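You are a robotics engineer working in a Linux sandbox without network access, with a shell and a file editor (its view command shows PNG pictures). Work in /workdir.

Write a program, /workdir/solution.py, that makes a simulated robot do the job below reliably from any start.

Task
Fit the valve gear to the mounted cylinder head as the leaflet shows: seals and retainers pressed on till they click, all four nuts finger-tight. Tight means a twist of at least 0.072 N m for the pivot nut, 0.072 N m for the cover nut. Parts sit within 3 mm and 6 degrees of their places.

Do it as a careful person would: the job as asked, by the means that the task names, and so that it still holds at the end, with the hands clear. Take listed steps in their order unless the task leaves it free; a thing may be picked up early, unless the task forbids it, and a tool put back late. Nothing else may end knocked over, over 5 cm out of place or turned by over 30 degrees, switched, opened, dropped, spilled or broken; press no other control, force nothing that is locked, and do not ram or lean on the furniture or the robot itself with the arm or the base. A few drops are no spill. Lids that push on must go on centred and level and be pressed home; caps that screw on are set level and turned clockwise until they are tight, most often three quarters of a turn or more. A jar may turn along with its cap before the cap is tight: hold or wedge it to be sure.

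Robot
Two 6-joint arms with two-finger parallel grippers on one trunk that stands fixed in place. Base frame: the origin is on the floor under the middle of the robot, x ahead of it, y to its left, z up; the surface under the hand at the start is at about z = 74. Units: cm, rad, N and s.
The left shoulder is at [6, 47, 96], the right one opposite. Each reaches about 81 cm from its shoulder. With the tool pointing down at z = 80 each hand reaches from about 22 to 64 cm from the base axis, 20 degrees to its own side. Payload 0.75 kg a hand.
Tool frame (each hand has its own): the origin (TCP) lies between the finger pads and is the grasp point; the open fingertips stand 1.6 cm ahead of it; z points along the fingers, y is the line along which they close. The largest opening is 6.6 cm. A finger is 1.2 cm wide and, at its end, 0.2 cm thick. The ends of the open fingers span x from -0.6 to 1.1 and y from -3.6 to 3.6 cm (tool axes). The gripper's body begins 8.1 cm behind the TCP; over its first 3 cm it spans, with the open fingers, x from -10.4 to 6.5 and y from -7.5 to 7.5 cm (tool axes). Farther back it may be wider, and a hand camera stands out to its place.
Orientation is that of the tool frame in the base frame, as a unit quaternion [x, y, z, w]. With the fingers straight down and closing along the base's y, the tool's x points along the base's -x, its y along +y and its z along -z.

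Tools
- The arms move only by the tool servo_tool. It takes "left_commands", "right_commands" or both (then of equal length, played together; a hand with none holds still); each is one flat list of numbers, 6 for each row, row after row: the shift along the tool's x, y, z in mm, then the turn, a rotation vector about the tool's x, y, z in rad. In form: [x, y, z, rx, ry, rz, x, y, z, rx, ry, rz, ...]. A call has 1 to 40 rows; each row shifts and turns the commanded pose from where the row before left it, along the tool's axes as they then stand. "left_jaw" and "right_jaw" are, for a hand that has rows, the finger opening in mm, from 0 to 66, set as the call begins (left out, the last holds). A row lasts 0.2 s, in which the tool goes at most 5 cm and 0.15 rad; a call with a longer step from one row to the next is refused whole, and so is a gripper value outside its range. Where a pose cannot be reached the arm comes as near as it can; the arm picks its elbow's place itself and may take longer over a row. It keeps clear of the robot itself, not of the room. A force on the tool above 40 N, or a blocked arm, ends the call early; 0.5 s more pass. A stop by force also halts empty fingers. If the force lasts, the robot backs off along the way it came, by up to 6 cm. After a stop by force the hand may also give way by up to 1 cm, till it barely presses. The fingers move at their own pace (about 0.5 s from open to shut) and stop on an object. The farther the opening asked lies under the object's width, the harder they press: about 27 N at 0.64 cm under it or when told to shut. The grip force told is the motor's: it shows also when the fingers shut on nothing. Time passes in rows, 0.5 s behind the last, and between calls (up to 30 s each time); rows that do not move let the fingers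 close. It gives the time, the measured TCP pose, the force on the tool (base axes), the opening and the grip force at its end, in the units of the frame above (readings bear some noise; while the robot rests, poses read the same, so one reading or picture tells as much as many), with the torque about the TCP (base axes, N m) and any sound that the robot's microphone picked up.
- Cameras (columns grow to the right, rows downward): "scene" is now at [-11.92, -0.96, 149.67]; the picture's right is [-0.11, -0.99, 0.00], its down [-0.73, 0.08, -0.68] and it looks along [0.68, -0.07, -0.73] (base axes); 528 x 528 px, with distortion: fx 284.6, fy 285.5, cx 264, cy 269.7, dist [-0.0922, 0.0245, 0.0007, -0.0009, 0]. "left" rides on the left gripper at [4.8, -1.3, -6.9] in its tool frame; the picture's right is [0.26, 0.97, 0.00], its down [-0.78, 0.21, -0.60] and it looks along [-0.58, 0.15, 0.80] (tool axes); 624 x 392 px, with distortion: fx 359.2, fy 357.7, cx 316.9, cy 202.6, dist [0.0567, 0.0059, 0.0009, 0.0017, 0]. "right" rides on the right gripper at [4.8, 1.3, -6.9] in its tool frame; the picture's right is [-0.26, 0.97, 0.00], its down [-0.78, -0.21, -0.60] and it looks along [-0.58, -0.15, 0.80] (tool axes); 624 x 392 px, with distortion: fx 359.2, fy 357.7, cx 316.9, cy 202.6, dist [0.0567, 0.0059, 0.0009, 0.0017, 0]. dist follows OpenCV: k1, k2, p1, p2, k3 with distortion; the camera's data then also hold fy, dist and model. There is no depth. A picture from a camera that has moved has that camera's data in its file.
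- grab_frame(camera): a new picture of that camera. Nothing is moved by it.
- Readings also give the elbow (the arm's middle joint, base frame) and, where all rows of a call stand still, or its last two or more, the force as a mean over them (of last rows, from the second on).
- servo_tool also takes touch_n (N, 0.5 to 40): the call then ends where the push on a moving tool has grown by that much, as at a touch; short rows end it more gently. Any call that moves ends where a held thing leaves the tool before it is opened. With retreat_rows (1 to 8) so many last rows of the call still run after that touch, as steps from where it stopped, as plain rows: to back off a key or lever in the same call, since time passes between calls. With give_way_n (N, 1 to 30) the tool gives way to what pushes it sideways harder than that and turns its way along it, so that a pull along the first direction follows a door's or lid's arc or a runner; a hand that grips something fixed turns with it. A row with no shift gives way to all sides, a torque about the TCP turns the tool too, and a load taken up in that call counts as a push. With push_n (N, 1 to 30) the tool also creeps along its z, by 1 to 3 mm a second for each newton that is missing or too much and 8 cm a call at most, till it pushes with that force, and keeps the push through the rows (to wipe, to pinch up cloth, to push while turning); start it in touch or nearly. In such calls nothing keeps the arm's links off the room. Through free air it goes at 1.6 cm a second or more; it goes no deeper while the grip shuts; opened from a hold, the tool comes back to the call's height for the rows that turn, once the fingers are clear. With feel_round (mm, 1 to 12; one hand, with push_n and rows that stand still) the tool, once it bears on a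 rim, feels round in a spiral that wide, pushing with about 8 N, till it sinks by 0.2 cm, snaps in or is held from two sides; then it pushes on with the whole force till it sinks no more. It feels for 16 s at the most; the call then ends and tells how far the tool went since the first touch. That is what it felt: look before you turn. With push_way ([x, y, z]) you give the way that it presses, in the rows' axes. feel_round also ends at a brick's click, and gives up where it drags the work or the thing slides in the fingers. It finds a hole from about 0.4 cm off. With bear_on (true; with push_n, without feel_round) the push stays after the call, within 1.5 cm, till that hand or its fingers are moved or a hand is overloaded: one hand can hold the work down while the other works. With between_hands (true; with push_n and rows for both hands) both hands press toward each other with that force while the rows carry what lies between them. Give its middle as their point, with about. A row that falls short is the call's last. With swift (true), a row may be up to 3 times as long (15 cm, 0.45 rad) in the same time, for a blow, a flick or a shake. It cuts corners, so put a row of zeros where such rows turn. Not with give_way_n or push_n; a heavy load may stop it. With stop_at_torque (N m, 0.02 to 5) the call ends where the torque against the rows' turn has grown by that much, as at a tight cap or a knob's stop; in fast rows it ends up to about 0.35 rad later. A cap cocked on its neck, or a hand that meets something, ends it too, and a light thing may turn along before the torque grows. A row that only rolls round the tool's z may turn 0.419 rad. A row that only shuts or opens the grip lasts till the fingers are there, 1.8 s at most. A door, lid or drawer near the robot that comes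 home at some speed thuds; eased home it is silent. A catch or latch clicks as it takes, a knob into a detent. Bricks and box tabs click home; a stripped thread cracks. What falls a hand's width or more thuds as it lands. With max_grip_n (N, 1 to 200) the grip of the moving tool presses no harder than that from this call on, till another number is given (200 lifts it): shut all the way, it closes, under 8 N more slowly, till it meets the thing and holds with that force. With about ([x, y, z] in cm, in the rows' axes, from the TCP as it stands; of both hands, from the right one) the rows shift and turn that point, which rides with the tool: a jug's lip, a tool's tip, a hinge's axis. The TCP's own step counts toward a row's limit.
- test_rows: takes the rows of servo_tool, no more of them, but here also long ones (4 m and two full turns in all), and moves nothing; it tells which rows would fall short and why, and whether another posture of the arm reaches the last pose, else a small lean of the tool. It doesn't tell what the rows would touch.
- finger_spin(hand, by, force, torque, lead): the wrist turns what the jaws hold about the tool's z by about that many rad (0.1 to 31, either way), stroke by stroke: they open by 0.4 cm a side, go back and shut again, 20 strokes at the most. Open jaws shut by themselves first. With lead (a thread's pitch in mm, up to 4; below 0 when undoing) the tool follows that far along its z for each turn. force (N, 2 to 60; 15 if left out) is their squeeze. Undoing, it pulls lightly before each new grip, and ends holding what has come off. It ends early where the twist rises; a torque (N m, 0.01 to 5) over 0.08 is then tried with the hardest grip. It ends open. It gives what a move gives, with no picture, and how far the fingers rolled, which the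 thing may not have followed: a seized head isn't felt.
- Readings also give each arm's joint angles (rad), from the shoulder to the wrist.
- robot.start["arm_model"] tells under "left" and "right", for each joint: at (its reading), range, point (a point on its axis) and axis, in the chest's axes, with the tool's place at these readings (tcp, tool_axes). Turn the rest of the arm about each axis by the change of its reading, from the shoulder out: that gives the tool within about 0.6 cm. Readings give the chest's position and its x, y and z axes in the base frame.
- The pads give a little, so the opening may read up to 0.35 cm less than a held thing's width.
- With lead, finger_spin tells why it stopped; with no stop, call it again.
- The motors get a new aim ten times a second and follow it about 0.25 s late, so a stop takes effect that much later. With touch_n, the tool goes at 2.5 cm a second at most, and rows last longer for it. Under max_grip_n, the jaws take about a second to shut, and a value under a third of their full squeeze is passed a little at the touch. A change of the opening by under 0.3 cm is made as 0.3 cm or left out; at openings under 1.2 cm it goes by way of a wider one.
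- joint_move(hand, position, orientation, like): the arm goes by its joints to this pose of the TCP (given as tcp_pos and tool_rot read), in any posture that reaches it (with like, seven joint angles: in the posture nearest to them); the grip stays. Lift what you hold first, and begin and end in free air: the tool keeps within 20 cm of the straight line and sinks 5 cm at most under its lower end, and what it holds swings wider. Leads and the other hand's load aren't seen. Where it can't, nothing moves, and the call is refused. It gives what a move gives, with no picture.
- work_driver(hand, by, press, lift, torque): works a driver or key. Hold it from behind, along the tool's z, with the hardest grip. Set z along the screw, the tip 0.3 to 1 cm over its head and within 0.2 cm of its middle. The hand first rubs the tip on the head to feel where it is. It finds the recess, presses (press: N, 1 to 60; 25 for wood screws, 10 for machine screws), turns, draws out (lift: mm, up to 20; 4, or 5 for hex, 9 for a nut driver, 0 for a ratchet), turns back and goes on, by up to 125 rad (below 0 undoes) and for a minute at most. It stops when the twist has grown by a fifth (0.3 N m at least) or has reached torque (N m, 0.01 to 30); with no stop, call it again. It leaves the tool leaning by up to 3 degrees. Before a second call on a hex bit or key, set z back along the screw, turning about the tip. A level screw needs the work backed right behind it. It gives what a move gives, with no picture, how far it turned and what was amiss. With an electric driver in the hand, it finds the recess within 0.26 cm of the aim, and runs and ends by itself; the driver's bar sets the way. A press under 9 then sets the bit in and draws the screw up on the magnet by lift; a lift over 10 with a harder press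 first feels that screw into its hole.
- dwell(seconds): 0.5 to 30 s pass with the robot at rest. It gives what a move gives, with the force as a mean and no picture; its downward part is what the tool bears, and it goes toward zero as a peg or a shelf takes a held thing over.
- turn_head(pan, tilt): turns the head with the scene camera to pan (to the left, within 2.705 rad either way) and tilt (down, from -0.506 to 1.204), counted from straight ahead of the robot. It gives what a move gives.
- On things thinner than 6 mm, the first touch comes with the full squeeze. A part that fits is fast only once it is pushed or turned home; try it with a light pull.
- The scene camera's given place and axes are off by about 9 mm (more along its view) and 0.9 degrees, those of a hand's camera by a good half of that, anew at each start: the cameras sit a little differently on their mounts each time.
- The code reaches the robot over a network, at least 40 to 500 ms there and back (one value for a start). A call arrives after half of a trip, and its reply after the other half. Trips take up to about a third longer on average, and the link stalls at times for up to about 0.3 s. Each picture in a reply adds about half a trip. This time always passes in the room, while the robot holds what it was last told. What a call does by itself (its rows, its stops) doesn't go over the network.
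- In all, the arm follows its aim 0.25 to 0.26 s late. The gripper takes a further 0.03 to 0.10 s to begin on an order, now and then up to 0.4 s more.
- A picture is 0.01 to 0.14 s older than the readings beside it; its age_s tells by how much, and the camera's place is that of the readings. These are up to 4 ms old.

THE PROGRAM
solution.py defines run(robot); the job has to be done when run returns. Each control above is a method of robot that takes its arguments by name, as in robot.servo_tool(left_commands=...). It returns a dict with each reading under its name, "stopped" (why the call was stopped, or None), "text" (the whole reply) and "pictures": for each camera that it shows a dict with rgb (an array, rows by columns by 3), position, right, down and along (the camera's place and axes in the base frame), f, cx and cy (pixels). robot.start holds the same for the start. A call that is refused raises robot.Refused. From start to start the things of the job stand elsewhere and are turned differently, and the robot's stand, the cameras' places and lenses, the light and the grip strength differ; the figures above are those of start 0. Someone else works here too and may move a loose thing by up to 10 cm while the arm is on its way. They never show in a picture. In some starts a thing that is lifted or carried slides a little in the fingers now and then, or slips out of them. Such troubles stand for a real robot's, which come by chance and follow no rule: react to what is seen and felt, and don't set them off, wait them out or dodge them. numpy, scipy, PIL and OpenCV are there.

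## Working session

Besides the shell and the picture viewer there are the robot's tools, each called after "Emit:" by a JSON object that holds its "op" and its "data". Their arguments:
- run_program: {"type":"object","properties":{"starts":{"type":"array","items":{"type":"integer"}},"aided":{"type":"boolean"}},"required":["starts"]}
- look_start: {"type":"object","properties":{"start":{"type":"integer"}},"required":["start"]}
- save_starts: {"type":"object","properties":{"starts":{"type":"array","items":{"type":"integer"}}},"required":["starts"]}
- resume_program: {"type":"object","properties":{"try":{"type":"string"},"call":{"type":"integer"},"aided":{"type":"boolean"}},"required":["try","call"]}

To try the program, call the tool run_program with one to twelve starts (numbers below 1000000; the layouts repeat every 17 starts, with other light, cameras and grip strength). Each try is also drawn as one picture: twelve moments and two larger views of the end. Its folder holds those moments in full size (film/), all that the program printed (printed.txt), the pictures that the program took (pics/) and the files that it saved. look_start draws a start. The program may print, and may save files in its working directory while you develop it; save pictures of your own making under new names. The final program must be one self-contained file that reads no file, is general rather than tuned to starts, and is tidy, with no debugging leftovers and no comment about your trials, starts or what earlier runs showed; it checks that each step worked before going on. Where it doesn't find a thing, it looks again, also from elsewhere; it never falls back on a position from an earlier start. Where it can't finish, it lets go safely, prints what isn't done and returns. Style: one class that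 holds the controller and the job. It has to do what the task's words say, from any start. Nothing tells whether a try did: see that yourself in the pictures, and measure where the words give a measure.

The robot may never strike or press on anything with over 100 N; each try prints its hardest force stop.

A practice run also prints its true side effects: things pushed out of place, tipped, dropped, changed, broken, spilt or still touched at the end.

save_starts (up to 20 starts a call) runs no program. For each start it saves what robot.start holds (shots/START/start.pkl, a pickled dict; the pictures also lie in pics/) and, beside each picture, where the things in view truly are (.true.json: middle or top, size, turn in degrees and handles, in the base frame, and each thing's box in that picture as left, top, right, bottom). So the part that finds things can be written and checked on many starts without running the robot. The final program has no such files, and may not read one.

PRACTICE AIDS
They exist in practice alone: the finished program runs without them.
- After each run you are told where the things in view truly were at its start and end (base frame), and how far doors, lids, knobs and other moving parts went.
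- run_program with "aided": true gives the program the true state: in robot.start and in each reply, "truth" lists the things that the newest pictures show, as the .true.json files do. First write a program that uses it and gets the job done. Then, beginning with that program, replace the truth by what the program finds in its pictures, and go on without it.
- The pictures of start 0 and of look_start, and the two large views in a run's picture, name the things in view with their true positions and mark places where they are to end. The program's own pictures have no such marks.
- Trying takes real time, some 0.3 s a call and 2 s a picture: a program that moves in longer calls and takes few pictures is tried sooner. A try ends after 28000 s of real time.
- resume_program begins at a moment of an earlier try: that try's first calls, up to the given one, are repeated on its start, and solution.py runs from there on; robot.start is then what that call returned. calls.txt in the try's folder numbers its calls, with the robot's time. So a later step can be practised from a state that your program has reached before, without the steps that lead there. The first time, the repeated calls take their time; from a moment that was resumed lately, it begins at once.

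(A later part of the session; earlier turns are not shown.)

```bash
cd /workdir && cat src/h_act.py
```

```text
    # ---------------------------------------------------------------- taking and leaving

    def aim_at(self, arm, point, distance, heading, tilt, over):
        """The tool's pose at which its camera has the point at this distance, just past the fingertips."""
        axes = tool_axes(heading, tilt, over)
        way = axes @ arm.mount[:3, :3] @ unit(np.array([0, 0.12, 1]))
        return pose(point - way * distance - axes @ arm.mount[:3, 3], axes=axes)

    def widest(self, tool, width, thing):
        """The widest useful opening that keeps the fingers off the neighbours."""
        spares = (2.4, 1.8, 1.3)
        return width + next((spare for spare in spares if self.clearance(tool, width + spare, thing) > 0.6), 0.9)

    def locate(self, arm, thing, around=0.0):
        """Sights a thing from close by, a rod with its stand, and also what stands so far around it."""
        view, target = self.look(arm), thing.base or thing
        in_view = sees(view, apply(target.pose, self.clouds[target.name][::7]), self.blockers(view, target)).mean() > 0.25
        least = (0.55 if has_toppled(target) else 0.65) * usual_score(target.name, target.pose)
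        if not self.sight(view, target, least) and in_view:
            self.lose(target, False)
            self.tried = None
            raise Trouble(f"the {thing.name} is no longer where it was")
        if thing.base:
            self.find_lean(view, thing)
        for other in self.things:
            apart = norm((other.pose - thing.pose)[:2, 3]) - other.form.radius
            if other is not target and not other.base and other.name != "leaflet" and apart < around:
                self.sight(view, other, 0.8 * usual_score(other.name, other.pose))

    def find_lean(self, view, rod):
        """Finds how a rod leans within the play of its hole in the stand."""
        upright, block = rod.base.pose @ pose(rod.offset[:3, 3], yaw_of(rod.offset)), [(self.forms["stand"], rod.base.pose)]
        leans = [np.zeros(3)] + [level(angle * DEG) * 2.5 * DEG for angle in range(0, 360, 45)]
        fits = [fit(view, rod.form, upright, [0.05, 0.05, 0.03, 2 * DEG, 2 * DEG, 0.001], block, 5,
                    upright @ pose(axes=turn(lean)), 6) for lean in leans]
        found = max(fits, key=lambda f: (f.score - 0.4) * f.length - 0.5 * f.surprise ** 2)
        if found.score > 0.6 and found.length > 12:
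            rod.offset = pose(rod.offset[:3, 3], axes=(inv(rod.base.pose) @ found.pose)[:3, :3])
            rod.pose = rod.base.pose @ rod.offset
        self.note("   lean", found.score, found.length, lean_of(found.pose) / DEG, self.true_near("rod", rod.pose))

    def pick(self, thing, plan):
        """Closes in on a thing by sight, takes it and lifts it."""
        arm, hold = plan.arm, plan.hold
        grip = inv(thing.pose) @ plan.start @ hold.take

        def grasp(rise=0.0):
            return shifted(thing.pose @ grip, (rise + self.dip_of(thing.pose @ grip, hold.span)) * UP)

        dip = self.dip_of(thing.pose @ grip, hold.span)
        self.travel(arm, self.stand_off(arm, grasp(), thing), max(hold.span + 2, 3.5))
        self.locate(arm, thing, 4 + thing.form.radius)
        askew = norm(step_between(self.tool(arm), grasp())[3:]) > 12 * DEG
        sagged = thing.name == "gasket" and self.dip_of(thing.pose @ grip, hold.span) > dip + 0.08
        if askew or sagged or self.reach_cost(arm, thing, thing.pose, grip, hold.span, 0.06) == math.inf:
            self.shunned[self.tried] -= 0.7
            raise Trouble(f"the {thing.name} lies otherwise than it seemed from afar")
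        self.slide(arm, grasp(1.3), opening=self.widest(grasp(), hold.span, thing))
        self.locate(arm, thing)
        self.slide(arm, grasp(0.4), speed=0.6)
        self.settle(arm, grasp(), 0.09, 0.09, tries=7)
        if thing.name == "gasket" and self.dip_of(thing.pose @ grip, hold.span) > 0.1:
            self.slide(arm, grasp(-0.2), push=-4 * UP)
        self.shut(arm, SQUEEZE.get(thing.name, 200))
        self.note("gripped", thing.name, arm.opening, arm.squeeze)
        if abs(arm.opening - hold.width) > 0.4:
            self.grip(arm, hold.span + 0.9)
            self.shunned[thing.name] += 1
            if not thing.seat:
                self.lose(thing, True)
            raise Trouble(f"the fingers missed the {thing.name}")
        self.forget(thing)
        tool, tip = self.tool(arm), pose([0, 0, 1.4])
        slip = np.kron(np.eye(2), tool[:3, :3].T) @ step_between(tool @ tip, thing.pose @ grip @ tip) * [1, 0, 1, 0, 1, 0]
        arm.holds = Record(thing=thing, hold=hold, seen=False, place=nudged(tip, slip) @ inv(tip) @ inv(hold.place))
        self.slide(arm, shifted(tool, self.rise_of(thing) * (thing.pose[:3, 2] if thing.base else UP)), speed=0.7, free=False)

    def back_off(self, arm, rise=1.5):
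        """Draws the empty hand up and back from where it worked."""
        tool, best = self.tool(arm), (-math.inf, None)
        for up, back in ((rise + 1, 3), (rise + 3, 0), (1, rise + 3), (rise + 1, 1), (0, rise + 2), (1, 1)):
            goal = shifted(tool, up * UP - back * tool[:3, 2])
            path = self.line(arm, [goal])
            if path is not None:
                room = min(self.clearance(blend(tool, goal, share), arm.opening, limit=0.6) for share in (0.2, 0.4, 0.7, 1))
                best = max(best, (room + 0.01 * (up + back), path), key=lambda row: row[0])
        self.glide(arm, best[1] or [arm.q - [0, 0.06, 0, 0, 0, 0]], 1.2, free=False)

    def let_go(self, arm, spare=0.7):
        held, arm.holds = arm.holds, None
        self.grip(arm, held.hold.width + spare)

    def set_down(self, arm, place):
        """Stands the held thing on the table, a rod in its stand."""
        held = arm.holds
        if held.thing.name == "rod":
            hole = min(self.free_holes(), key=lambda hole: norm((hole.base.pose @ hole.place - place)[:2, 3]))
            return self.put_on(arm, hole, place)

        def goal(rise):
            tool = shifted(place, rise * UP) @ inv(held.place)
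            return shifted(tool, self.dip_of(tool, held.hold.width) * UP)

        self.travel(arm, goal(2.0))
        self.look(arm)
        self.slide(arm, goal(0.4), speed=0.6)
        self.slide(arm, goal(-0.1), speed=0.2, free=False)
        self.let_go(arm, 0.9)
        self.things.append(self.new_thing(held.thing.name, place, 0.5))
        self.back_off(arm)

    def put_aside(self, arm):
        """Leaves the held thing on a free place, as upright as the way it lies in the fingers allows."""
        self.look(arm)
        thing, grip, width = arm.holds.thing, inv(arm.holds.place), arm.holds.hold.width
        rows = [(strain + 0.03 * norm((place - thing.pose)[:2, 3]), place) for turns in self.free_poses(thing)
                for strain, place in self.choices(arm, grip, turns, rise=2.0)[:3]]
        _, place = self.cheapest(sorted(rows, key=lambda row: row[0])[:60],
                                 lambda at: self.reach_cost(arm, thing, at, grip, width, -0.3))
        if place is not None:
            return self.set_down(arm, place)
        _, tool = self.plan_release(arm, thing, grip, width, self.free_places(thing, 8))
        self.travel(arm, None if tool is None else shifted(tool, 2 * UP))
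        self.slide(arm, tool, speed=0.4)
        self.let_go(arm, 1.2)
        thing.pose = tool @ inv(grip)
        self.lose(thing, True)
        self.slide(arm, shifted(tool, -2.5 * tool[:3, 2]), speed=0.5, free=False)
        self.back_off(arm)

    def shove(self, thing, push):
        """Pushes a part a little way over the bench and finds it again."""
        arm, was = push.arm, middle_of(thing)
        if push.rod:
            self.pick(push.rod, push)
        self.travel(arm, shifted(push.place @ push.grip, 3.5 * UP), None if arm.holds else 3.5)
        self.locate(arm, thing, 3)
        if arm.holds:
            arm.holds.base = self.head
            self.post_watch(arm, push.place @ push.grip)
            self.take_aim(arm)
        grip = pose(0.25 * UP) @ inv(arm.holds.place) if arm.holds else push.grip
        start = shifted(push.place @ grip, (middle_of(thing) - was) * [1, 1, 0])
        self.slide(arm, shifted(start, 1.5 * UP), speed=0.5, opening=None if arm.holds else 0.0, pause=4)
        self.slide(arm, shifted(start, 0.3 * UP), speed=0.3, free=False)
        self.settle(arm, start, 0.12, 0.1, inv(grip)[:3, 3], free=False)
        ran = self.slide(arm, shifted(start, push.shift), speed=0.3, free=False)
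        end = shifted(self.tool(arm), -0.6 * unit(push.shift))
        thing.pose = shifted(thing.pose, (end - start)[:3, 3] * [1, 1, 0])
        self.lose(thing, thing.name == "spring" or has_toppled(thing))
        self.slide(arm, end, shifted(end, 3.5 * UP), speed=0.5, free=False)
        if not ran:
            self.shunned[arm.name, "push"] += 1
            raise Trouble(f"the hand met something while pushing the {thing.name}")
        self.seek(thing.name)

    # ------------------------------------------------------------------------- fitting

    @staticmethod
    def goal(arm, z, aside=(0, 0), yaw=0.0):
        """The tool's pose at which the held part stands over its seat at this height."""
        held = arm.holds
        return held.frame @ shifted(held.seated, [*aside, z - held.seated[2, 3]]) @ pose(yaw=yaw) @ inv(held.place)

    @staticmethod
    def marks_of(arm):
        """The points of the held part that have to meet a stud or a hole."""
        return EARS if arm.holds.thing.name == "gasket" else np.zeros((1, 3))

    def height(self, arm, pick=max):
        """How high the held part is over its base; of the gasket, one ear is picked."""
        held = arm.holds
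        return pick(apply(inv(held.frame) @ self.tool(arm) @ held.place, self.marks_of(arm))[:, 2])

    def is_past(self, arm, gate, depth, slack):
        """Whether the held part is so far under a height; a rod or the gasket must also be in line with its seat."""
        held, marks = arm.holds, self.marks_of(arm)
        offset = inv(held.frame @ held.seated) @ self.tool(arm) @ held.place
        along = (gate - self.height(arm)) * offset[:3, 2] * (held.thing.name == "rod")
        miss = np.linalg.norm((apply(offset, marks) + along - marks)[:, :2], axis=1).max()
        return self.height(arm) < gate - depth and (held.thing.name not in WATCHED or miss < (slack if held.checked else 0.7))

    @staticmethod
    def is_rolling(arm, angle):
        """Whether the hand holds the gasket, and that has rolled in the fingers by more than this."""
        return arm.holds.thing.name == "gasket" and lean_of(arm.holds.place @ arm.holds.hold.place) > angle

    def post_watch(self, arm, goal):
        """Has the other hand's camera watch this hand on its way to a pose, if there is room for it."""
        post = self.plan_watch(arm, goal)
        if post is not None:
            self.swing(self.partner(arm), post, 6.6)

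    def take_aim(self, arm):
        """Looks how the held part stands to its base, also with the other hand's camera if that is watching."""
        held, other = arm.holds, None if self.partner(arm).parked else self.watch(arm)
        view = self.look(arm)
        held.frame = self.pose_in(view, held.base)
        held.checked = bool(other) and self.cross_check(view, other)
        if not (view.shows_load or held.checked):
            raise Trouble(f"the {held.thing.name} does not show between the fingers")

    def leave_on(self, spot, offset):
        """Notes that a seat now has a part, which has this pose in its base's frame."""
        self.forget(spot.part)
        spot.part = self.new_thing(spot.name, spot.base.pose @ offset)
        spot.part.seat, spot.part.base, spot.part.offset = spot if spot.base is self.head else None, spot.base, offset
        self.things.append(spot.part)

    def pass_gate(self, arm, spot, gate):
        """Eases the held part past a stud's tip, a step or a hole's rim; tells whether it went."""
        tight, limp, depth = gate != spot.entry, spot.name == "gasket", 0.55 + 2 * spot.sway
        for attempt in range(8):
            aside = level(attempt * 2.4)[:2] * max(0.06, 0.6 * spot.sway) * math.sqrt(max(attempt - 1, 0))
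            self.slide(arm, self.goal(arm, gate + 0.4, aside), speed=0.5, free=not tight)
            self.settle(arm, self.goal(arm, gate + 0.3, aside), 0.06, 0.25, arm.holds.place[:3, 3], tries=3 + 3 * limp, free=False)
            self.state(arm, "over %.2f" % gate)
            if spot.sway:
                self.wiggle(arm, self.goal(arm, gate - 0.6, aside), spot.sway, 8)
            elif (attempt or tight) and not limp:
                self.wiggle(arm, self.goal(arm, gate - 0.25, aside), 0.09, 4)
            else:
                self.slide(arm, self.goal(arm, gate - 0.15, aside), speed=0.15, free=False)
            self.slide(arm, self.goal(arm, gate - depth, aside), speed=0.15, free=False)
            self.take_aim(arm)
            self.state(arm, "past")
            if self.is_past(arm, gate, 0.6 * depth, 0.35):
                return True
            self.lift_over(arm, gate)
            if self.is_rolling(arm, 9 * DEG):
                break
        return False

    def lift_over(self, arm, gate):
        self.slide(arm, shifted(self.tool(arm), (gate + 0.6 - self.height(arm, min)) * UP), speed=0.5, free=False)
        self.take_aim(arm)

    def lead_down(self, arm, spot, lowest):
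        """Takes a part that has passed its gates as low as it goes; tells whether it is still past them."""
        limp = spot.name == "gasket"
        while self.height(arm) > lowest + 0.25:
            was = self.height(arm)
            path = self.line(arm, [self.goal(arm, max(was - 1.0, lowest))])
            if path is None:
                break
            self.glide(arm, path, 0.25, free=False)
            if limp:
                self.take_aim(arm)
            self.state(arm, "down")
            if was - self.height(arm) < 0.4 * min(was - lowest, 1.0) or self.is_rolling(arm, 14 * DEG):
                if spot.name == "rod":
                    self.take_aim(arm)
                break
        depth = 0.2 if limp or arm.holds.checked else min(spot.gates[-1] - lowest - 0.3, 1.2)
        return spot.name not in WATCHED or self.is_past(arm, spot.gates[-1], depth, 0.7)

    def bring_over(self, arm, spot, end):
        """Carries the held part to just above what leads it to its seat."""
        held = arm.holds
        held.base, held.frame, held.seated = spot.base, spot.base.pose, inv(spot.base.pose) @ end
        self.travel(arm, self.goal(arm, spot.entry + 1.3))
        self.take_aim(arm)
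        self.slide(arm, self.goal(arm, spot.entry + 0.7), speed=0.6)
        if spot.name in WATCHED:
            self.post_watch(arm, self.goal(arm, spot.leave))
        self.take_aim(arm)

    def put_on(self, arm, spot, end):
        """Leads the held part down to its seat, or as near to it as the fingers can go, and lets go."""
        held = arm.holds
        self.bring_over(arm, spot, end)
        lowest = self.depth_for(spot.base.pose @ held.seated, inv(held.place), held.hold.width - 0.2, spot)[0]
        if lowest > spot.gates[-1]:
            raise Trouble(f"the {spot.name} has shifted too far in the fingers")
        lowest = min(lowest, spot.gates[-1] - 0.55)
        self.sounds.clear()
        for tries_left in (2, 1, 0):
            passed = all(self.pass_gate(arm, spot, gate) for gate in spot.gates)
            if passed and self.lead_down(arm, spot, lowest):
                break
            if not (passed and tries_left):
                raise Trouble(f"the {spot.name} does not go on")
            self.lift_over(arm, spot.entry)
        self.let_go(arm)
        self.leave_on(spot, held.seated)
        self.back_off(arm, 1.5 if spot.name in PRESSED else 3)
        if spot.name in PRESSED:
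            self.press(spot)

    def press(self, spot):
        """Presses a part down with both fingertips, harder and harder, till it clicks."""
        arm, axes = self.plan_press(spot)
        self.travel(arm, pressing_pose(spot, self.head.pose, axes, spot.entry + 1.2), 2.6)
        head = self.pose_in(self.look(arm), self.head)
        top = pressing_pose(spot, head, axes, spot.place[2, 3])
        self.slide(arm, pressing_pose(spot, head, axes, spot.entry + 0.5), speed=0.6, opening=PRESSED[spot.name][1], pause=4)
        self.slide(arm, shifted(top, 0.7 * UP), speed=0.3, free=False)
        self.settle(arm, shifted(top, 0.5 * UP), 0.07, 0.3, tries=3, free=False)
        self.slide(arm, top, speed=0.2, free=False)
        slid = False
        for force in (6, 12, 18, 24, 30 + 4 * min(spot.efforts, 2)):
            ran = self.slide(arm, top, push=-force * UP) if not (self.clicked() or slid) else False
            slid = arm.opening > PRESSED[spot.name][1] + 0.2 or self.tool(arm)[2, 3] < top[2, 3] - 0.7
            self.note("    press", force, step_between(top, self.tool(arm))[:3] * 10, arm.force, arm.opening)
            if not ran:
                break
        spot.done, spot.efforts = self.clicked(), spot.efforts + (not slid)
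        if slid:
            self.grip(arm, grips_of(spot.name)[0][4] + 0.5)
        self.slide(arm, shifted(top, 0.5 * UP), speed=0.3, free=False)
        self.slide(arm, pressing_pose(spot, head, axes, spot.entry + 0.3), speed=0.6, free=False)
        self.back_off(arm, 2)

    def clicked(self):
        return "snap" in self.sounds or "click" in self.sounds

    # ---------------------------------------------------------------------------- nuts

    def start_nut(self, arm, spot, end):
        """Sets the held nut on its stud and turns it till the thread holds it against a light pull."""
        held = arm.holds
        self.bring_over(arm, spot, end)
        for attempt in range(8):
            aside = level(attempt * 2.4)[:2] * 0.06 * math.sqrt(max(attempt - 1, 0))
            self.slide(arm, self.goal(arm, spot.entry + 0.4, aside), speed=0.5)
            self.settle(arm, self.goal(arm, spot.entry + 0.3, aside), 0.05, 0.25, held.place[:3, 3], tries=4, free=False)
            self.wiggle(arm, self.goal(arm, spot.leave - 0.2, aside), 0.07 if attempt else 0.03, 3)
            self.state(arm, "on")
            yaw = -60 * DEG
            if not self.slide(arm, *(self.goal(arm, spot.leave - 0.25, aside, yaw * k / 6) for k in range(1, 7)),
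                              speed=2.5, free=False):
                yaw = yaw_of(inv(held.frame @ held.seated) @ self.tool(arm) @ held.place) + 12 * DEG
            self.state(arm, "turned")
            self.slide(arm, self.goal(arm, spot.leave + 0.6, aside, yaw), speed=0.15, free=False)
            self.take_aim(arm)
            self.state(arm, "pulled")
            if self.height(arm) < spot.leave + 0.27:
                self.slide(arm, self.goal(arm, spot.leave, aside, yaw), speed=0.3, free=False)
                self.let_go(arm, 0.9)
                self.leave_on(spot, shifted(held.seated, (spot.leave - spot.place[2, 3]) * UP) @ pose(yaw=yaw))
                self.back_off(arm, 1.0)
                return
            self.slide(arm, *(self.goal(arm, spot.entry + 0.8, yaw=yaw * k / 6) for k in range(6, -1, -1)), speed=3)
            self.take_aim(arm)
        raise Trouble(f"the {spot.name} does not take the thread")

    def tighten(self, spot):
        """Turns a started nut stroke by stroke, till it stands still and its corners force a firm grip apart."""
        nut, (*_, flats, width, _) = spot.part, grips_of(spot.name)[0]
        plan = self.plan_strokes(spot, width)
        arm, head, z, trim, misses = plan.arm, self.head.pose, nut.offset[2, 3], 0.0, 0
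        self.note("STROKES", arm.name, np.degrees([plan.tilt, plan.first, plan.last]), plan.over)

        def at(heading, rise=0.0):
            return shifted(stroke_pose(spot, head, z, heading, plan.tilt, plan.over), (trim + rise) * UP)

        def swing_to(heading):
            now = plan.first + wrap(yaw_of(self.tool(arm) @ inv(at(plan.first))) + 1) - 1
            headings = np.linspace(now, heading, int(abs(heading - now) / (8 * DEG)) + 2)[1:]
            self.slide(arm, *map(at, headings), speed=4, free=False)
            return arm.opening

        first, doubtful = plan.first - (plan.first - yaw_of(nut.pose) - flats + 5 * DEG) % (60 * DEG) + 5 * DEG, False
        self.travel(arm, at(first, 1.8), width + 1.1)
        head = self.pose_in(self.look(arm), self.head)
        self.slide(arm, at(first, 0.3), speed=0.5)
        for stroke in range(70):
            self.settle(arm, at(first), 0.12, 0.17, turned=3 * DEG, tries=4, free=False)
            stops = [first - angle * DEG for angle in ((2, 15, 30, 45) if doubtful else (25,))]
            stops = [heading for heading in stops if heading > plan.last] + [plan.last]
            self.grip(arm, 0, 5, max_grip_n=24 if doubtful else 16)
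            if arm.opening > width + 0.12:
                self.grip(arm, 0, 2)
            sunk = apply(at(first), [0, 0, 1.6])[2] - apply(self.tool(arm), [0, 0, 1.6])[2] > 0.3
            widths = [math.inf] if sunk or arm.opening > width + 0.22 else [*map(swing_to, stops)]
            self.grip(arm, width + 1.0, 2)
            self.stroked(stroke, widths, width, doubtful, z, trim, arm)
            if min(widths) < width - 0.3 or max(widths) > width + 0.28:
                trim, misses = np.clip(trim + (0.1 if min(widths) > width - 0.3 else -0.1), -0.4, 0.3), misses + 1
                if misses > 12:
                    raise Trouble(f"the fingers keep missing the {spot.name}")
            elif doubtful and np.max(widths - np.minimum.accumulate(widths)) > 0.07:
                spot.efforts += 1
                break
            else:
                doubtful = max(widths) > width + 0.03
                z = max(z - PITCH * (first - plan.last) / (2 * math.pi), spot.place[2, 3])
            first = plan.first
            swing_to(first)
        self.leave_on(spot, shifted(nut.offset, (z - nut.offset[2, 3]) * UP))
        self.slide(arm, at(plan.last, 1.2), speed=0.6, free=False)
        self.back_off(arm, 1)

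    def straighten(self, spot):
        """Turns a rocker back into line by closing the fingers gently on its valve arm."""
        arm, grip = self.plan_straighten(spot)
        self.travel(arm, shifted(self.head.pose @ grip, 2.5 * UP), 2.4)
        tool = self.pose_in(self.look(arm), self.head) @ grip
        self.slide(arm, shifted(tool, 0.4 * UP), speed=0.5, free=False)
        self.settle(arm, tool, 0.06, 0.12, free=False)
        self.shut(arm, 10)
        self.grip(arm, 2.2)
        self.slide(arm, shifted(tool, 2.5 * UP), speed=0.6, free=False)
        self.back_off(arm, 1)

    # ------------------------------------------------------------------------- checking

    def side_views(self, thing):
        """Rows of (free arm, tool pose) from which a thing's height shows, the best first."""
        point, rows = middle_of(thing), []
        point[2] = apply(thing.pose, thing.form.corners)[:, 2].max() - 0.5
        for arm, swerve, tilt, distance in itertools.product(self.arms, np.arange(-1.2, 1.3, 0.4), (5, 20), (16, 21)):
            heading = bearing(point - arm.links.shoulder) + swerve
            tool = self.aim_at(arm, point, distance + thing.form.radius, heading, tilt * DEG, 0)
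            if not arm.holds and self.strain(arm, tool) < 3 and self.clearance(tool, 6.6) >= 1.5:
                view = Record(**{**vars(arm.view), "pose": tool @ arm.mount, "held": [(fingers_form(6.6), inv(arm.mount))]})
                edge = outline(view, thing.form, thing.pose, self.blockers(view, thing))
                turning = np.abs(self.joints_for(arm, tool) - arm.q).max()
                rows.append((edge.weights @ np.abs(edge.jacobian[:, 2]) * (0.3 if arm.parked else 1 - 0.1 * turning), arm, tool))
        chosen = []
        for _, arm, tool in sorted(rows, key=lambda row: -row[0]):
            if all(norm(step_between(tool, other)[3:]) > 0.7 for _, other in chosen):
                chosen.append((arm, tool))
        return chosen

    @staticmethod
    def perches(spot):
        """The poses, from its seat, in which a part may have come to rest."""
        rises = np.arange(0, spot.entry + 0.3 - spot.place[2, 3], 0.3)
        yaws = (0, 15, 30, 45) if "nut" in spot.name else (-14, -7, 0, 7, 14) if spot.name == "rocker" else (0,)
        poses = [pose(rise * UP, yaw * DEG) for rise in rises for yaw in yaws]
        if spot.name == "gasket":
            for tilt, side, yaw in itertools.product(np.arange(-32, 33, 8) * DEG, (5.7, -5.7), (-8 * DEG, 0, 8 * DEG)):
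                poses.append(pose([0, side, 4.6 * abs(math.sin(tilt))], axes=about_z(yaw) @ about_y(tilt)) @ pose([0, -side, 0]))
            for tilt, x, z in itertools.product(np.arange(-30, 31, 10) * DEG, (-3, -1.5, 0, 1.5, 3), (2, 3.3, 4.6)):
                poses.append(pose([x, 0, z], axes=about_y(tilt)))
        return poses

    def inspect(self, spot):
        """Looks at a seat from the side; its part's pose in the head's frame and how sure that is."""
        thing, best = spot.part, Record(sure=0.0)
        seated = pose(spot.place[:3, 3], yaw_of(thing.offset))
        spread = [0.1, 0.1, 0.15, 0.05, 0.05, 0.1 if PERIOD[spot.name] else 0.001]
        for count, (arm, tool) in enumerate(self.side_views(thing)[:3]):
            self.travel(arm, tool, 6.6)
            view = self.look(arm)
            head, others = self.pose_in(view, self.head), self.blockers(view, thing)
            self.read_colours(view)
            fits = [fit(view, thing.form, head @ seated @ perch, spread, others, reach=4, tries=8) for perch in self.perches(spot)]
            for found in fits:
                found.offset = inv(head) @ found.pose
                found.sure = found.score * self.tinted(view, spot.name, found.pose, others)
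                found.sure += 0.05 * self.is_seated(spot, found.offset)
            self.inspected(view, spot, head, fits, max(fits, key=lambda f: f.sure))
            best = max(fits + [best], key=lambda f: f.sure)
            if best.sure > SEEN and (self.is_seated(spot, best.offset) or count or "nut" in spot.name):
                break
        return best

    def tinted(self, view, name, place, others):
        """Up to 1, how well the pixels in which a part should show have its tint."""
        if name not in LOOKS or LOOKS[name][0] == "steel":
            return 1.0
        points = apply(place, self.clouds[name][::3])
        u, v = np.round(project(view, points[sees(view, points, [(self.forms[name], place), *others])])).astype(int).T
        return min(0.4 + swell(view.tints[LOOKS[name][0]], 1)[v, u].sum() / (len(u) + 1) / LOOKS[name][1], 1.0)

    @staticmethod
    def is_seated(spot, offset):
        miss = step_between(spot.place, offset)
        turned = abs(wrap(yaw_of(offset), spot.period)) if spot.period else 0
        return bool(norm(miss[:2]) < 0.25 and abs(miss[2]) < 0.3 and lean_of(offset) < 5.5 * DEG and turned < 4.5 * DEG)
```

```bash
cd /workdir && sed -n 330,545p src/g_plan.py
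```

```text
        return self.cheapest(sorted(rows, key=lambda row: row[0]), crowding)

    def later_cost(self, thing, spot, place):
        """The cost of taking a part, when its turn comes, from this place or from a little beside it."""
        things, earlier, worst = self.things, self.seats[:self.seats.index(spot)], 0.0
        gone = {other.name for other in earlier} - {spot.name}
        self.things = [other for other in things if other is not thing and (other.seat or other.name not in gone)]
        self.things += [self.new_thing(other.name, self.head.pose @ other.place) for other in earlier if not other.part]
        for way in (level(bearing((self.head.pose - place)[:2, 3])), level(0)):
            plan = worst < math.inf and self.plan_carry(self.new_thing(thing.name, shifted(place, 0.5 * way)), spot)
            worst = max(worst, plan.cost if plan else math.inf)
        self.things = things
        return worst

    def seatings(self, arm, grip, spot, turns=()):
        """Rows of (strain, pose), best first, in which an arm can bring a part to its seat with this grip."""
        ends = self.turns_of(self.head.pose @ spot.place, spot.period)
        return self.choices(arm, grip, ends, turns, spot.entry + 1.3 - spot.place[2, 3])

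    def pushers(self):
        """What can push a part: shut fingers, a rod in the hand, or one that is first taken from the stand."""
        out, foot = [], pose(0.25 * UP)
        for arm in self.arms:
            if arm.holds:
                load = (arm.holds.thing.form, arm.holds.place)
                out.append(Record(arm=arm, grip=foot @ inv(arm.holds.place), load=load, rod=None, cost=0.0))
            else:
                out += [Record(arm=arm, grip=hand_pose((0.2 + 0.56 * math.sin(tilt)) * UP, 0, tilt, over), load=None,
                               rod=None, cost=tilt + 0.5 * (1 - over))
                        for tilt in np.arange(0, 51, 10) * DEG for over in (0, 1)]
        spot = next(spot for spot in self.seats if spot.name == "rod")
        for rod in [rod for rod in self.loose("rod") if rod.base and not any(arm.holds for arm in self.arms)]:
            for cost, way in self.takers(rod, self.ways_for(rod, 0.7), 44):
                cost += 0.5 * self.blindness(way.arm, "rod", way.hold) + 2 * (not self.seatings(way.arm, way.hold.place, spot))
                out.append(Record(arm=way.arm, grip=foot @ way.hold.place, load=(rod.form, inv(way.hold.place)), rod=rod,
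                                  cost=cost + 2, hold=way.hold, start=way.take[1]))
        return out

    def plan_push(self, thing, pushers, way, length):
        """The cost and the means for pushing a part so far along this way."""
        middle = middle_of(thing) * [1, 1, 0] + TABLE * UP
        points = apply(thing.pose, self.clouds[thing.name]) - middle
        rear, rows = middle + way * (points @ way)[np.abs(points @ np.cross(way, UP)) < 0.6].min(), []
        for pusher in pushers:
            lead = 1.05 if pusher.load else 1.4
            shift = (length + lead - 0.4) * way
            for place in self.turns_of(pose(rear - lead * way), 10 * DEG):
                tool = place @ pusher.grip
                cost = self.strain(pusher.arm, tool, shifted(tool, shift), shifted(tool, 3.5 * UP))
                rows.append((pusher.cost + cost, Record(**vars(pusher), place=place, shift=shift)))

        def crowding(push):
            gap = 1.0
            for share, up in ((0, 0), (1, 0), (0.5, 0), (0, 2)):
                tool = shifted(push.place @ push.grip, share * push.shift + up * UP)
                gap = self.clearance(tool, 0.6 if push.load else 0, thing if share else push.rod, push.load, gap)
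                if gap < 0.3:
                    return math.inf
            return (5 + 20 * self.shunned[push.arm.name, "push"]) * (1 - gap) ** 2

        return self.cheapest(sorted(rows, key=lambda row: row[0]), crowding)

    def plan_shove(self, thing, spot, present):
        """The next push on a short free way to a place where taking the part costs less than at present, or None."""
        others = np.vstack([apply(other.pose, self.clouds[other.name]) for other in self.things if other is not thing])
        pushers, front = self.pushers(), self.head.pose[0, 3] - 23 + thing.form.radius

        def gap(shift):
            return gap_to(thing.form, apply(inv(shifted(thing.pose, shift)), others), 0.6)

        def is_free(shift):
            return gap(shift) > gap(0 * UP) - 0.1 and middle_of(thing)[0] + shift[0] > front

        ways = [level(yaw_of(self.head.pose) + k * math.pi / 8) for k in range(16)]
        rows = [(self.plan_push(thing, pushers, way, 1.5)[0], way) for way in ways if is_free(1.5 * way)]
        best = (present + 1, None)
        for distance in np.arange(1.5, 16, 1.5):
            rows = sorted([row for row in rows if is_free(distance * row[1])], key=lambda row: row[0])
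            for effort, way in rows:
                if effort + distance + 2 < best[0]:
                    cost = distance + self.later_cost(thing, spot, shifted(thing.pose, distance * way))
                    if effort + cost < best[0]:
                        effort, push = self.plan_push(thing, pushers, way, min(distance, 3.5))
                        self.note("  shove option", distance, round(bearing(way) / DEG), effort, cost - distance)
                        best = min(best, (effort + cost, push), key=lambda row: row[0])
        return best[1]

    def plan_straighten(self, spot):
        """The arm, and the tool's pose in the head's frame, for closing the fingers on a seated rocker's valve arm."""
        rows = []
        for arm, heading, tilt, over in itertools.product(self.arms, np.arange(-30, 31, 15), np.arange(0, 51, 5) * DEG, (0, 1)):
            grip = spot.place @ hand_pose([-2.4, 0, 0.2 + 0.56 * math.sin(tilt)], heading * DEG, tilt, over)
            tool = self.head.pose @ grip
            rows.append((self.strain(arm, tool, shifted(tool, 2.5 * UP)) + tilt + 3 * abs(heading) * DEG, (arm, grip)))

        def crowding(choice):
            room = min(self.clearance(self.head.pose @ choice[1], opening, spot.part, limit=0.3) for opening in (0.9, 2.4))
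            return 6 * (0.3 - room) if room > 0.1 else math.inf

        _, choice = self.cheapest(sorted(rows, key=lambda row: row[0]), crowding)
        if choice is None:
            raise Trouble("no hand can straighten the rocker")
        return choice

    def plan_press(self, spot):
        """The arm and the tool's axes for pressing a part home; a way that was tried before counts as worse."""
        rows = []
        for arm, heading, tilt, over in itertools.product(self.arms, np.arange(0, 360, 15), np.arange(0, 41, 5), (0, 1)):
            axes = tool_axes(heading * DEG, tilt * DEG, over)
            tools = [pressing_pose(spot, self.head.pose, axes, z) for z in (spot.place[2, 3], spot.entry + 1.2)]
            turning = norm(step_between(self.tool(arm), tools[0])[3:])
            cost = self.strain(arm, *tools) + 2 * tilt * DEG + 0.2 * turning + 0.5 * arm.parked
            rows.append((cost + 0.6 * self.shunned[arm.name, heading // 60], (arm, heading, tools[0])))

        def crowding(choice):
            room = self.clearance(choice[2], PRESSED[spot.name][1] + 0.6, spot.part, limit=0.4)
            return 6 * (0.4 - room) if room > 0.1 else math.inf

        _, choice = self.cheapest(sorted(rows, key=lambda row: row[0]), crowding)
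        if choice is None:
            raise Trouble(f"no hand can press the {spot.name}")
        self.shunned[choice[0].name, choice[1] // 60] += 1
        self.note("PRESS", choice[0].name, choice[1], 180 - lean_of(choice[2]) / DEG)
        return choice[0], choice[2][:3, :3]

    def plan_strokes(self, spot, width):
        """The arm, the hand's tilt and the range of headings for turning a nut on its stud."""
        best = (math.inf, None)
        for arm, tilt, over in itertools.product(self.arms, np.arange(0, 51, 5) * DEG, (0, 1)):
            headings = bearing(self.head.pose[:3, 3] - arm.links.shoulder) + np.arange(120, -121, -10) * DEG
            tools = [stroke_pose(spot, self.head.pose, spot.place[2, 3], heading, tilt, over) for heading in headings]
            costs = np.array([max(self.strain(arm, shifted(tool, up * UP)) for up in (0, 1)) for tool in tools])
            if np.sum(costs < math.inf) < 7 or tilt + costs.min() > best[0]:
                continue
            for k in np.flatnonzero(costs < math.inf):
                room = self.clearance(tools[k], width + 0.9, spot.part, limit=0.5)
                costs[k] += 8 * (0.5 - room) if room > 0 else math.inf
            for steps, extra in ((12, 0.0), (6, 1.0)):
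                for k in range(len(headings) - steps):
                    cost = costs[k:k + steps + 1].max() + extra + tilt + 0.5 * over
                    if cost < best[0] and self.line(arm, tools[k:k + steps + 1], tools[k]):
                        best = (cost, Record(arm=arm, tilt=tilt, over=over, first=headings[k], last=headings[k + steps]))
        if best[1] is None:
            raise Trouble(f"no hand can turn the {spot.name}")
        return best[1]

    def plan_watch(self, arm, goal):
        """The other arm's posture from which its camera best shows what the working hand's leaves in doubt, or None."""
        held, other, tool = arm.holds, self.partner(arm), self.tool(arm)
        form, place, low = held.thing.form, tool @ held.place, self.joints_near(arm, goal)
        marks, others = apply(place, self.marks_of(arm)), [(thing.form, thing.pose) for thing in self.things]

        def told(eye, hands):
            view = Record(**{**vars(arm.view), "pose": eye, "held": [(hand, inv(eye) @ at) for hand, at in hands]})
            edge = outline(view, form, place, others)
            weights = edge.weights * min(0.6, 60 / (edge.weights.sum() + 1e-9))
            return self.weight_of(view, edge.jacobian.T @ (edge.jacobian * weights[:, None]), place)

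        known = np.diag(np.repeat([0.3, 2 * DEG], 3) ** -2.0) + 0.25 * told(tool @ arm.mount, [(fingers_form(0.6), tool)])
        rates, best = np.vstack([carried_to(mark, place[:3, 3])[:3] for mark in marks]), (math.inf, None)
        for mark, swerve, tilt, distance in itertools.product(marks, np.arange(-1.2, 1.3, 0.3), (-15, 0, 15, 30), (24, 30, 36, 43)):
            point = (mark + marks.mean(0)) / 2
            post = self.aim_at(other, point, distance, bearing(point - other.links.shoulder) + swerve, tilt * DEG, 0)
            q, strain = self.joints_for(other, post), self.strain(other, post)
            if strain < 3 and min(self.gap_between(other, q, at) for at in (arm.q, low)) > 4:
                info = known + told(post @ other.mount, [(fingers_form(6.6), post), (fingers_form(0.6, True), tool)])
                cost = math.sqrt(np.trace(rates @ np.linalg.solve(info, rates.T))) + 0.005 * strain
                if cost < best[0] and self.clearance(post, 6.6) >= 1.5:
                    best = (cost, q)
        self.note("WATCH", math.sqrt(np.trace(rates @ np.linalg.solve(known, rates.T))), best[0])
        return best[1]

    def travel(self, arm, goal, opening=None):
        """Takes the hand to a pose through free air, over whatever stands between."""
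        if not self.partner(arm).parked:
            self.park(self.partner(arm))
        end = None if goal is None else self.joints_near(arm, goal)
        if end is None:
            raise Trouble("a pose is out of reach")
        self.swing(arm, end, opening)

    def swing(self, arm, end, opening=None):
        held, width = arm.holds, max(arm.opening, opening or 0)

        def gap(q):
            return min(self.room(arm, self.tool(arm, q), width, 2.0), trunk_gap(forward(arm.links, q), width) + 0.5,
                       self.gap_between(arm, q))

        def raised(q, height):
            tool = self.tool(arm, q)
            rise = max(height - tool[2, 3], 0) / norm((tool[:3, 3] - arm.links.shoulder)[:2])
            return q - [0, min(rise, 0.5), 0, 0, -0.5 * min(rise, 0.5, arm.links.limits[4, 1] - 0.1 - q[4]), 0]

        far = norm(self.tool(arm, end)[:3, 3] - self.tool(arm)[:3, 3]) > 8 or np.abs(end - arm.q).max() > 0.5
        hang = held.thing.form.radius if held else 0
        needs, best = (gap(arm.q), gap(end)), (-math.inf, None)
        for height in TABLE + np.array([9 + hang if far else 0, 13, 17, 21, 25, 30, 35]):
            path = [arm.q, raised(arm.q, height), raised(end, height), end]
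            counts = [int(np.abs(b - a).max() / 0.03) + 1 for a, b in zip(path, path[1:])]
            samples = np.vstack([np.linspace(a, b, n + 1)[1:] for a, b, n in zip(path, path[1:], counts)])
            worst = math.inf
            for q in samples[np.random.default_rng(0).permutation(len(samples))]:
                need = min(1.5, *(0.7 * have + 12 * np.abs(q - at).max() for have, at in zip(needs, (arm.q, end))))
                worst = min(worst, gap(q) - need)
                if worst < min(best[0], 0):
                    break
            best = max(best, (worst, samples), key=lambda row: row[0])
            if worst >= 0:
                break
        if not arm.synced and needs[0] > 1.9:
            self.sync(arm)
        self.glide(arm, best[1], 4.0 if far else 2.0, opening=opening)

    def park(self, arm):
        self.swing(arm, self.joints_for(arm, pose([27, 44 * arm.side, 108], axes=tool_axes(0, 0, 0))))
        arm.parked = True
```

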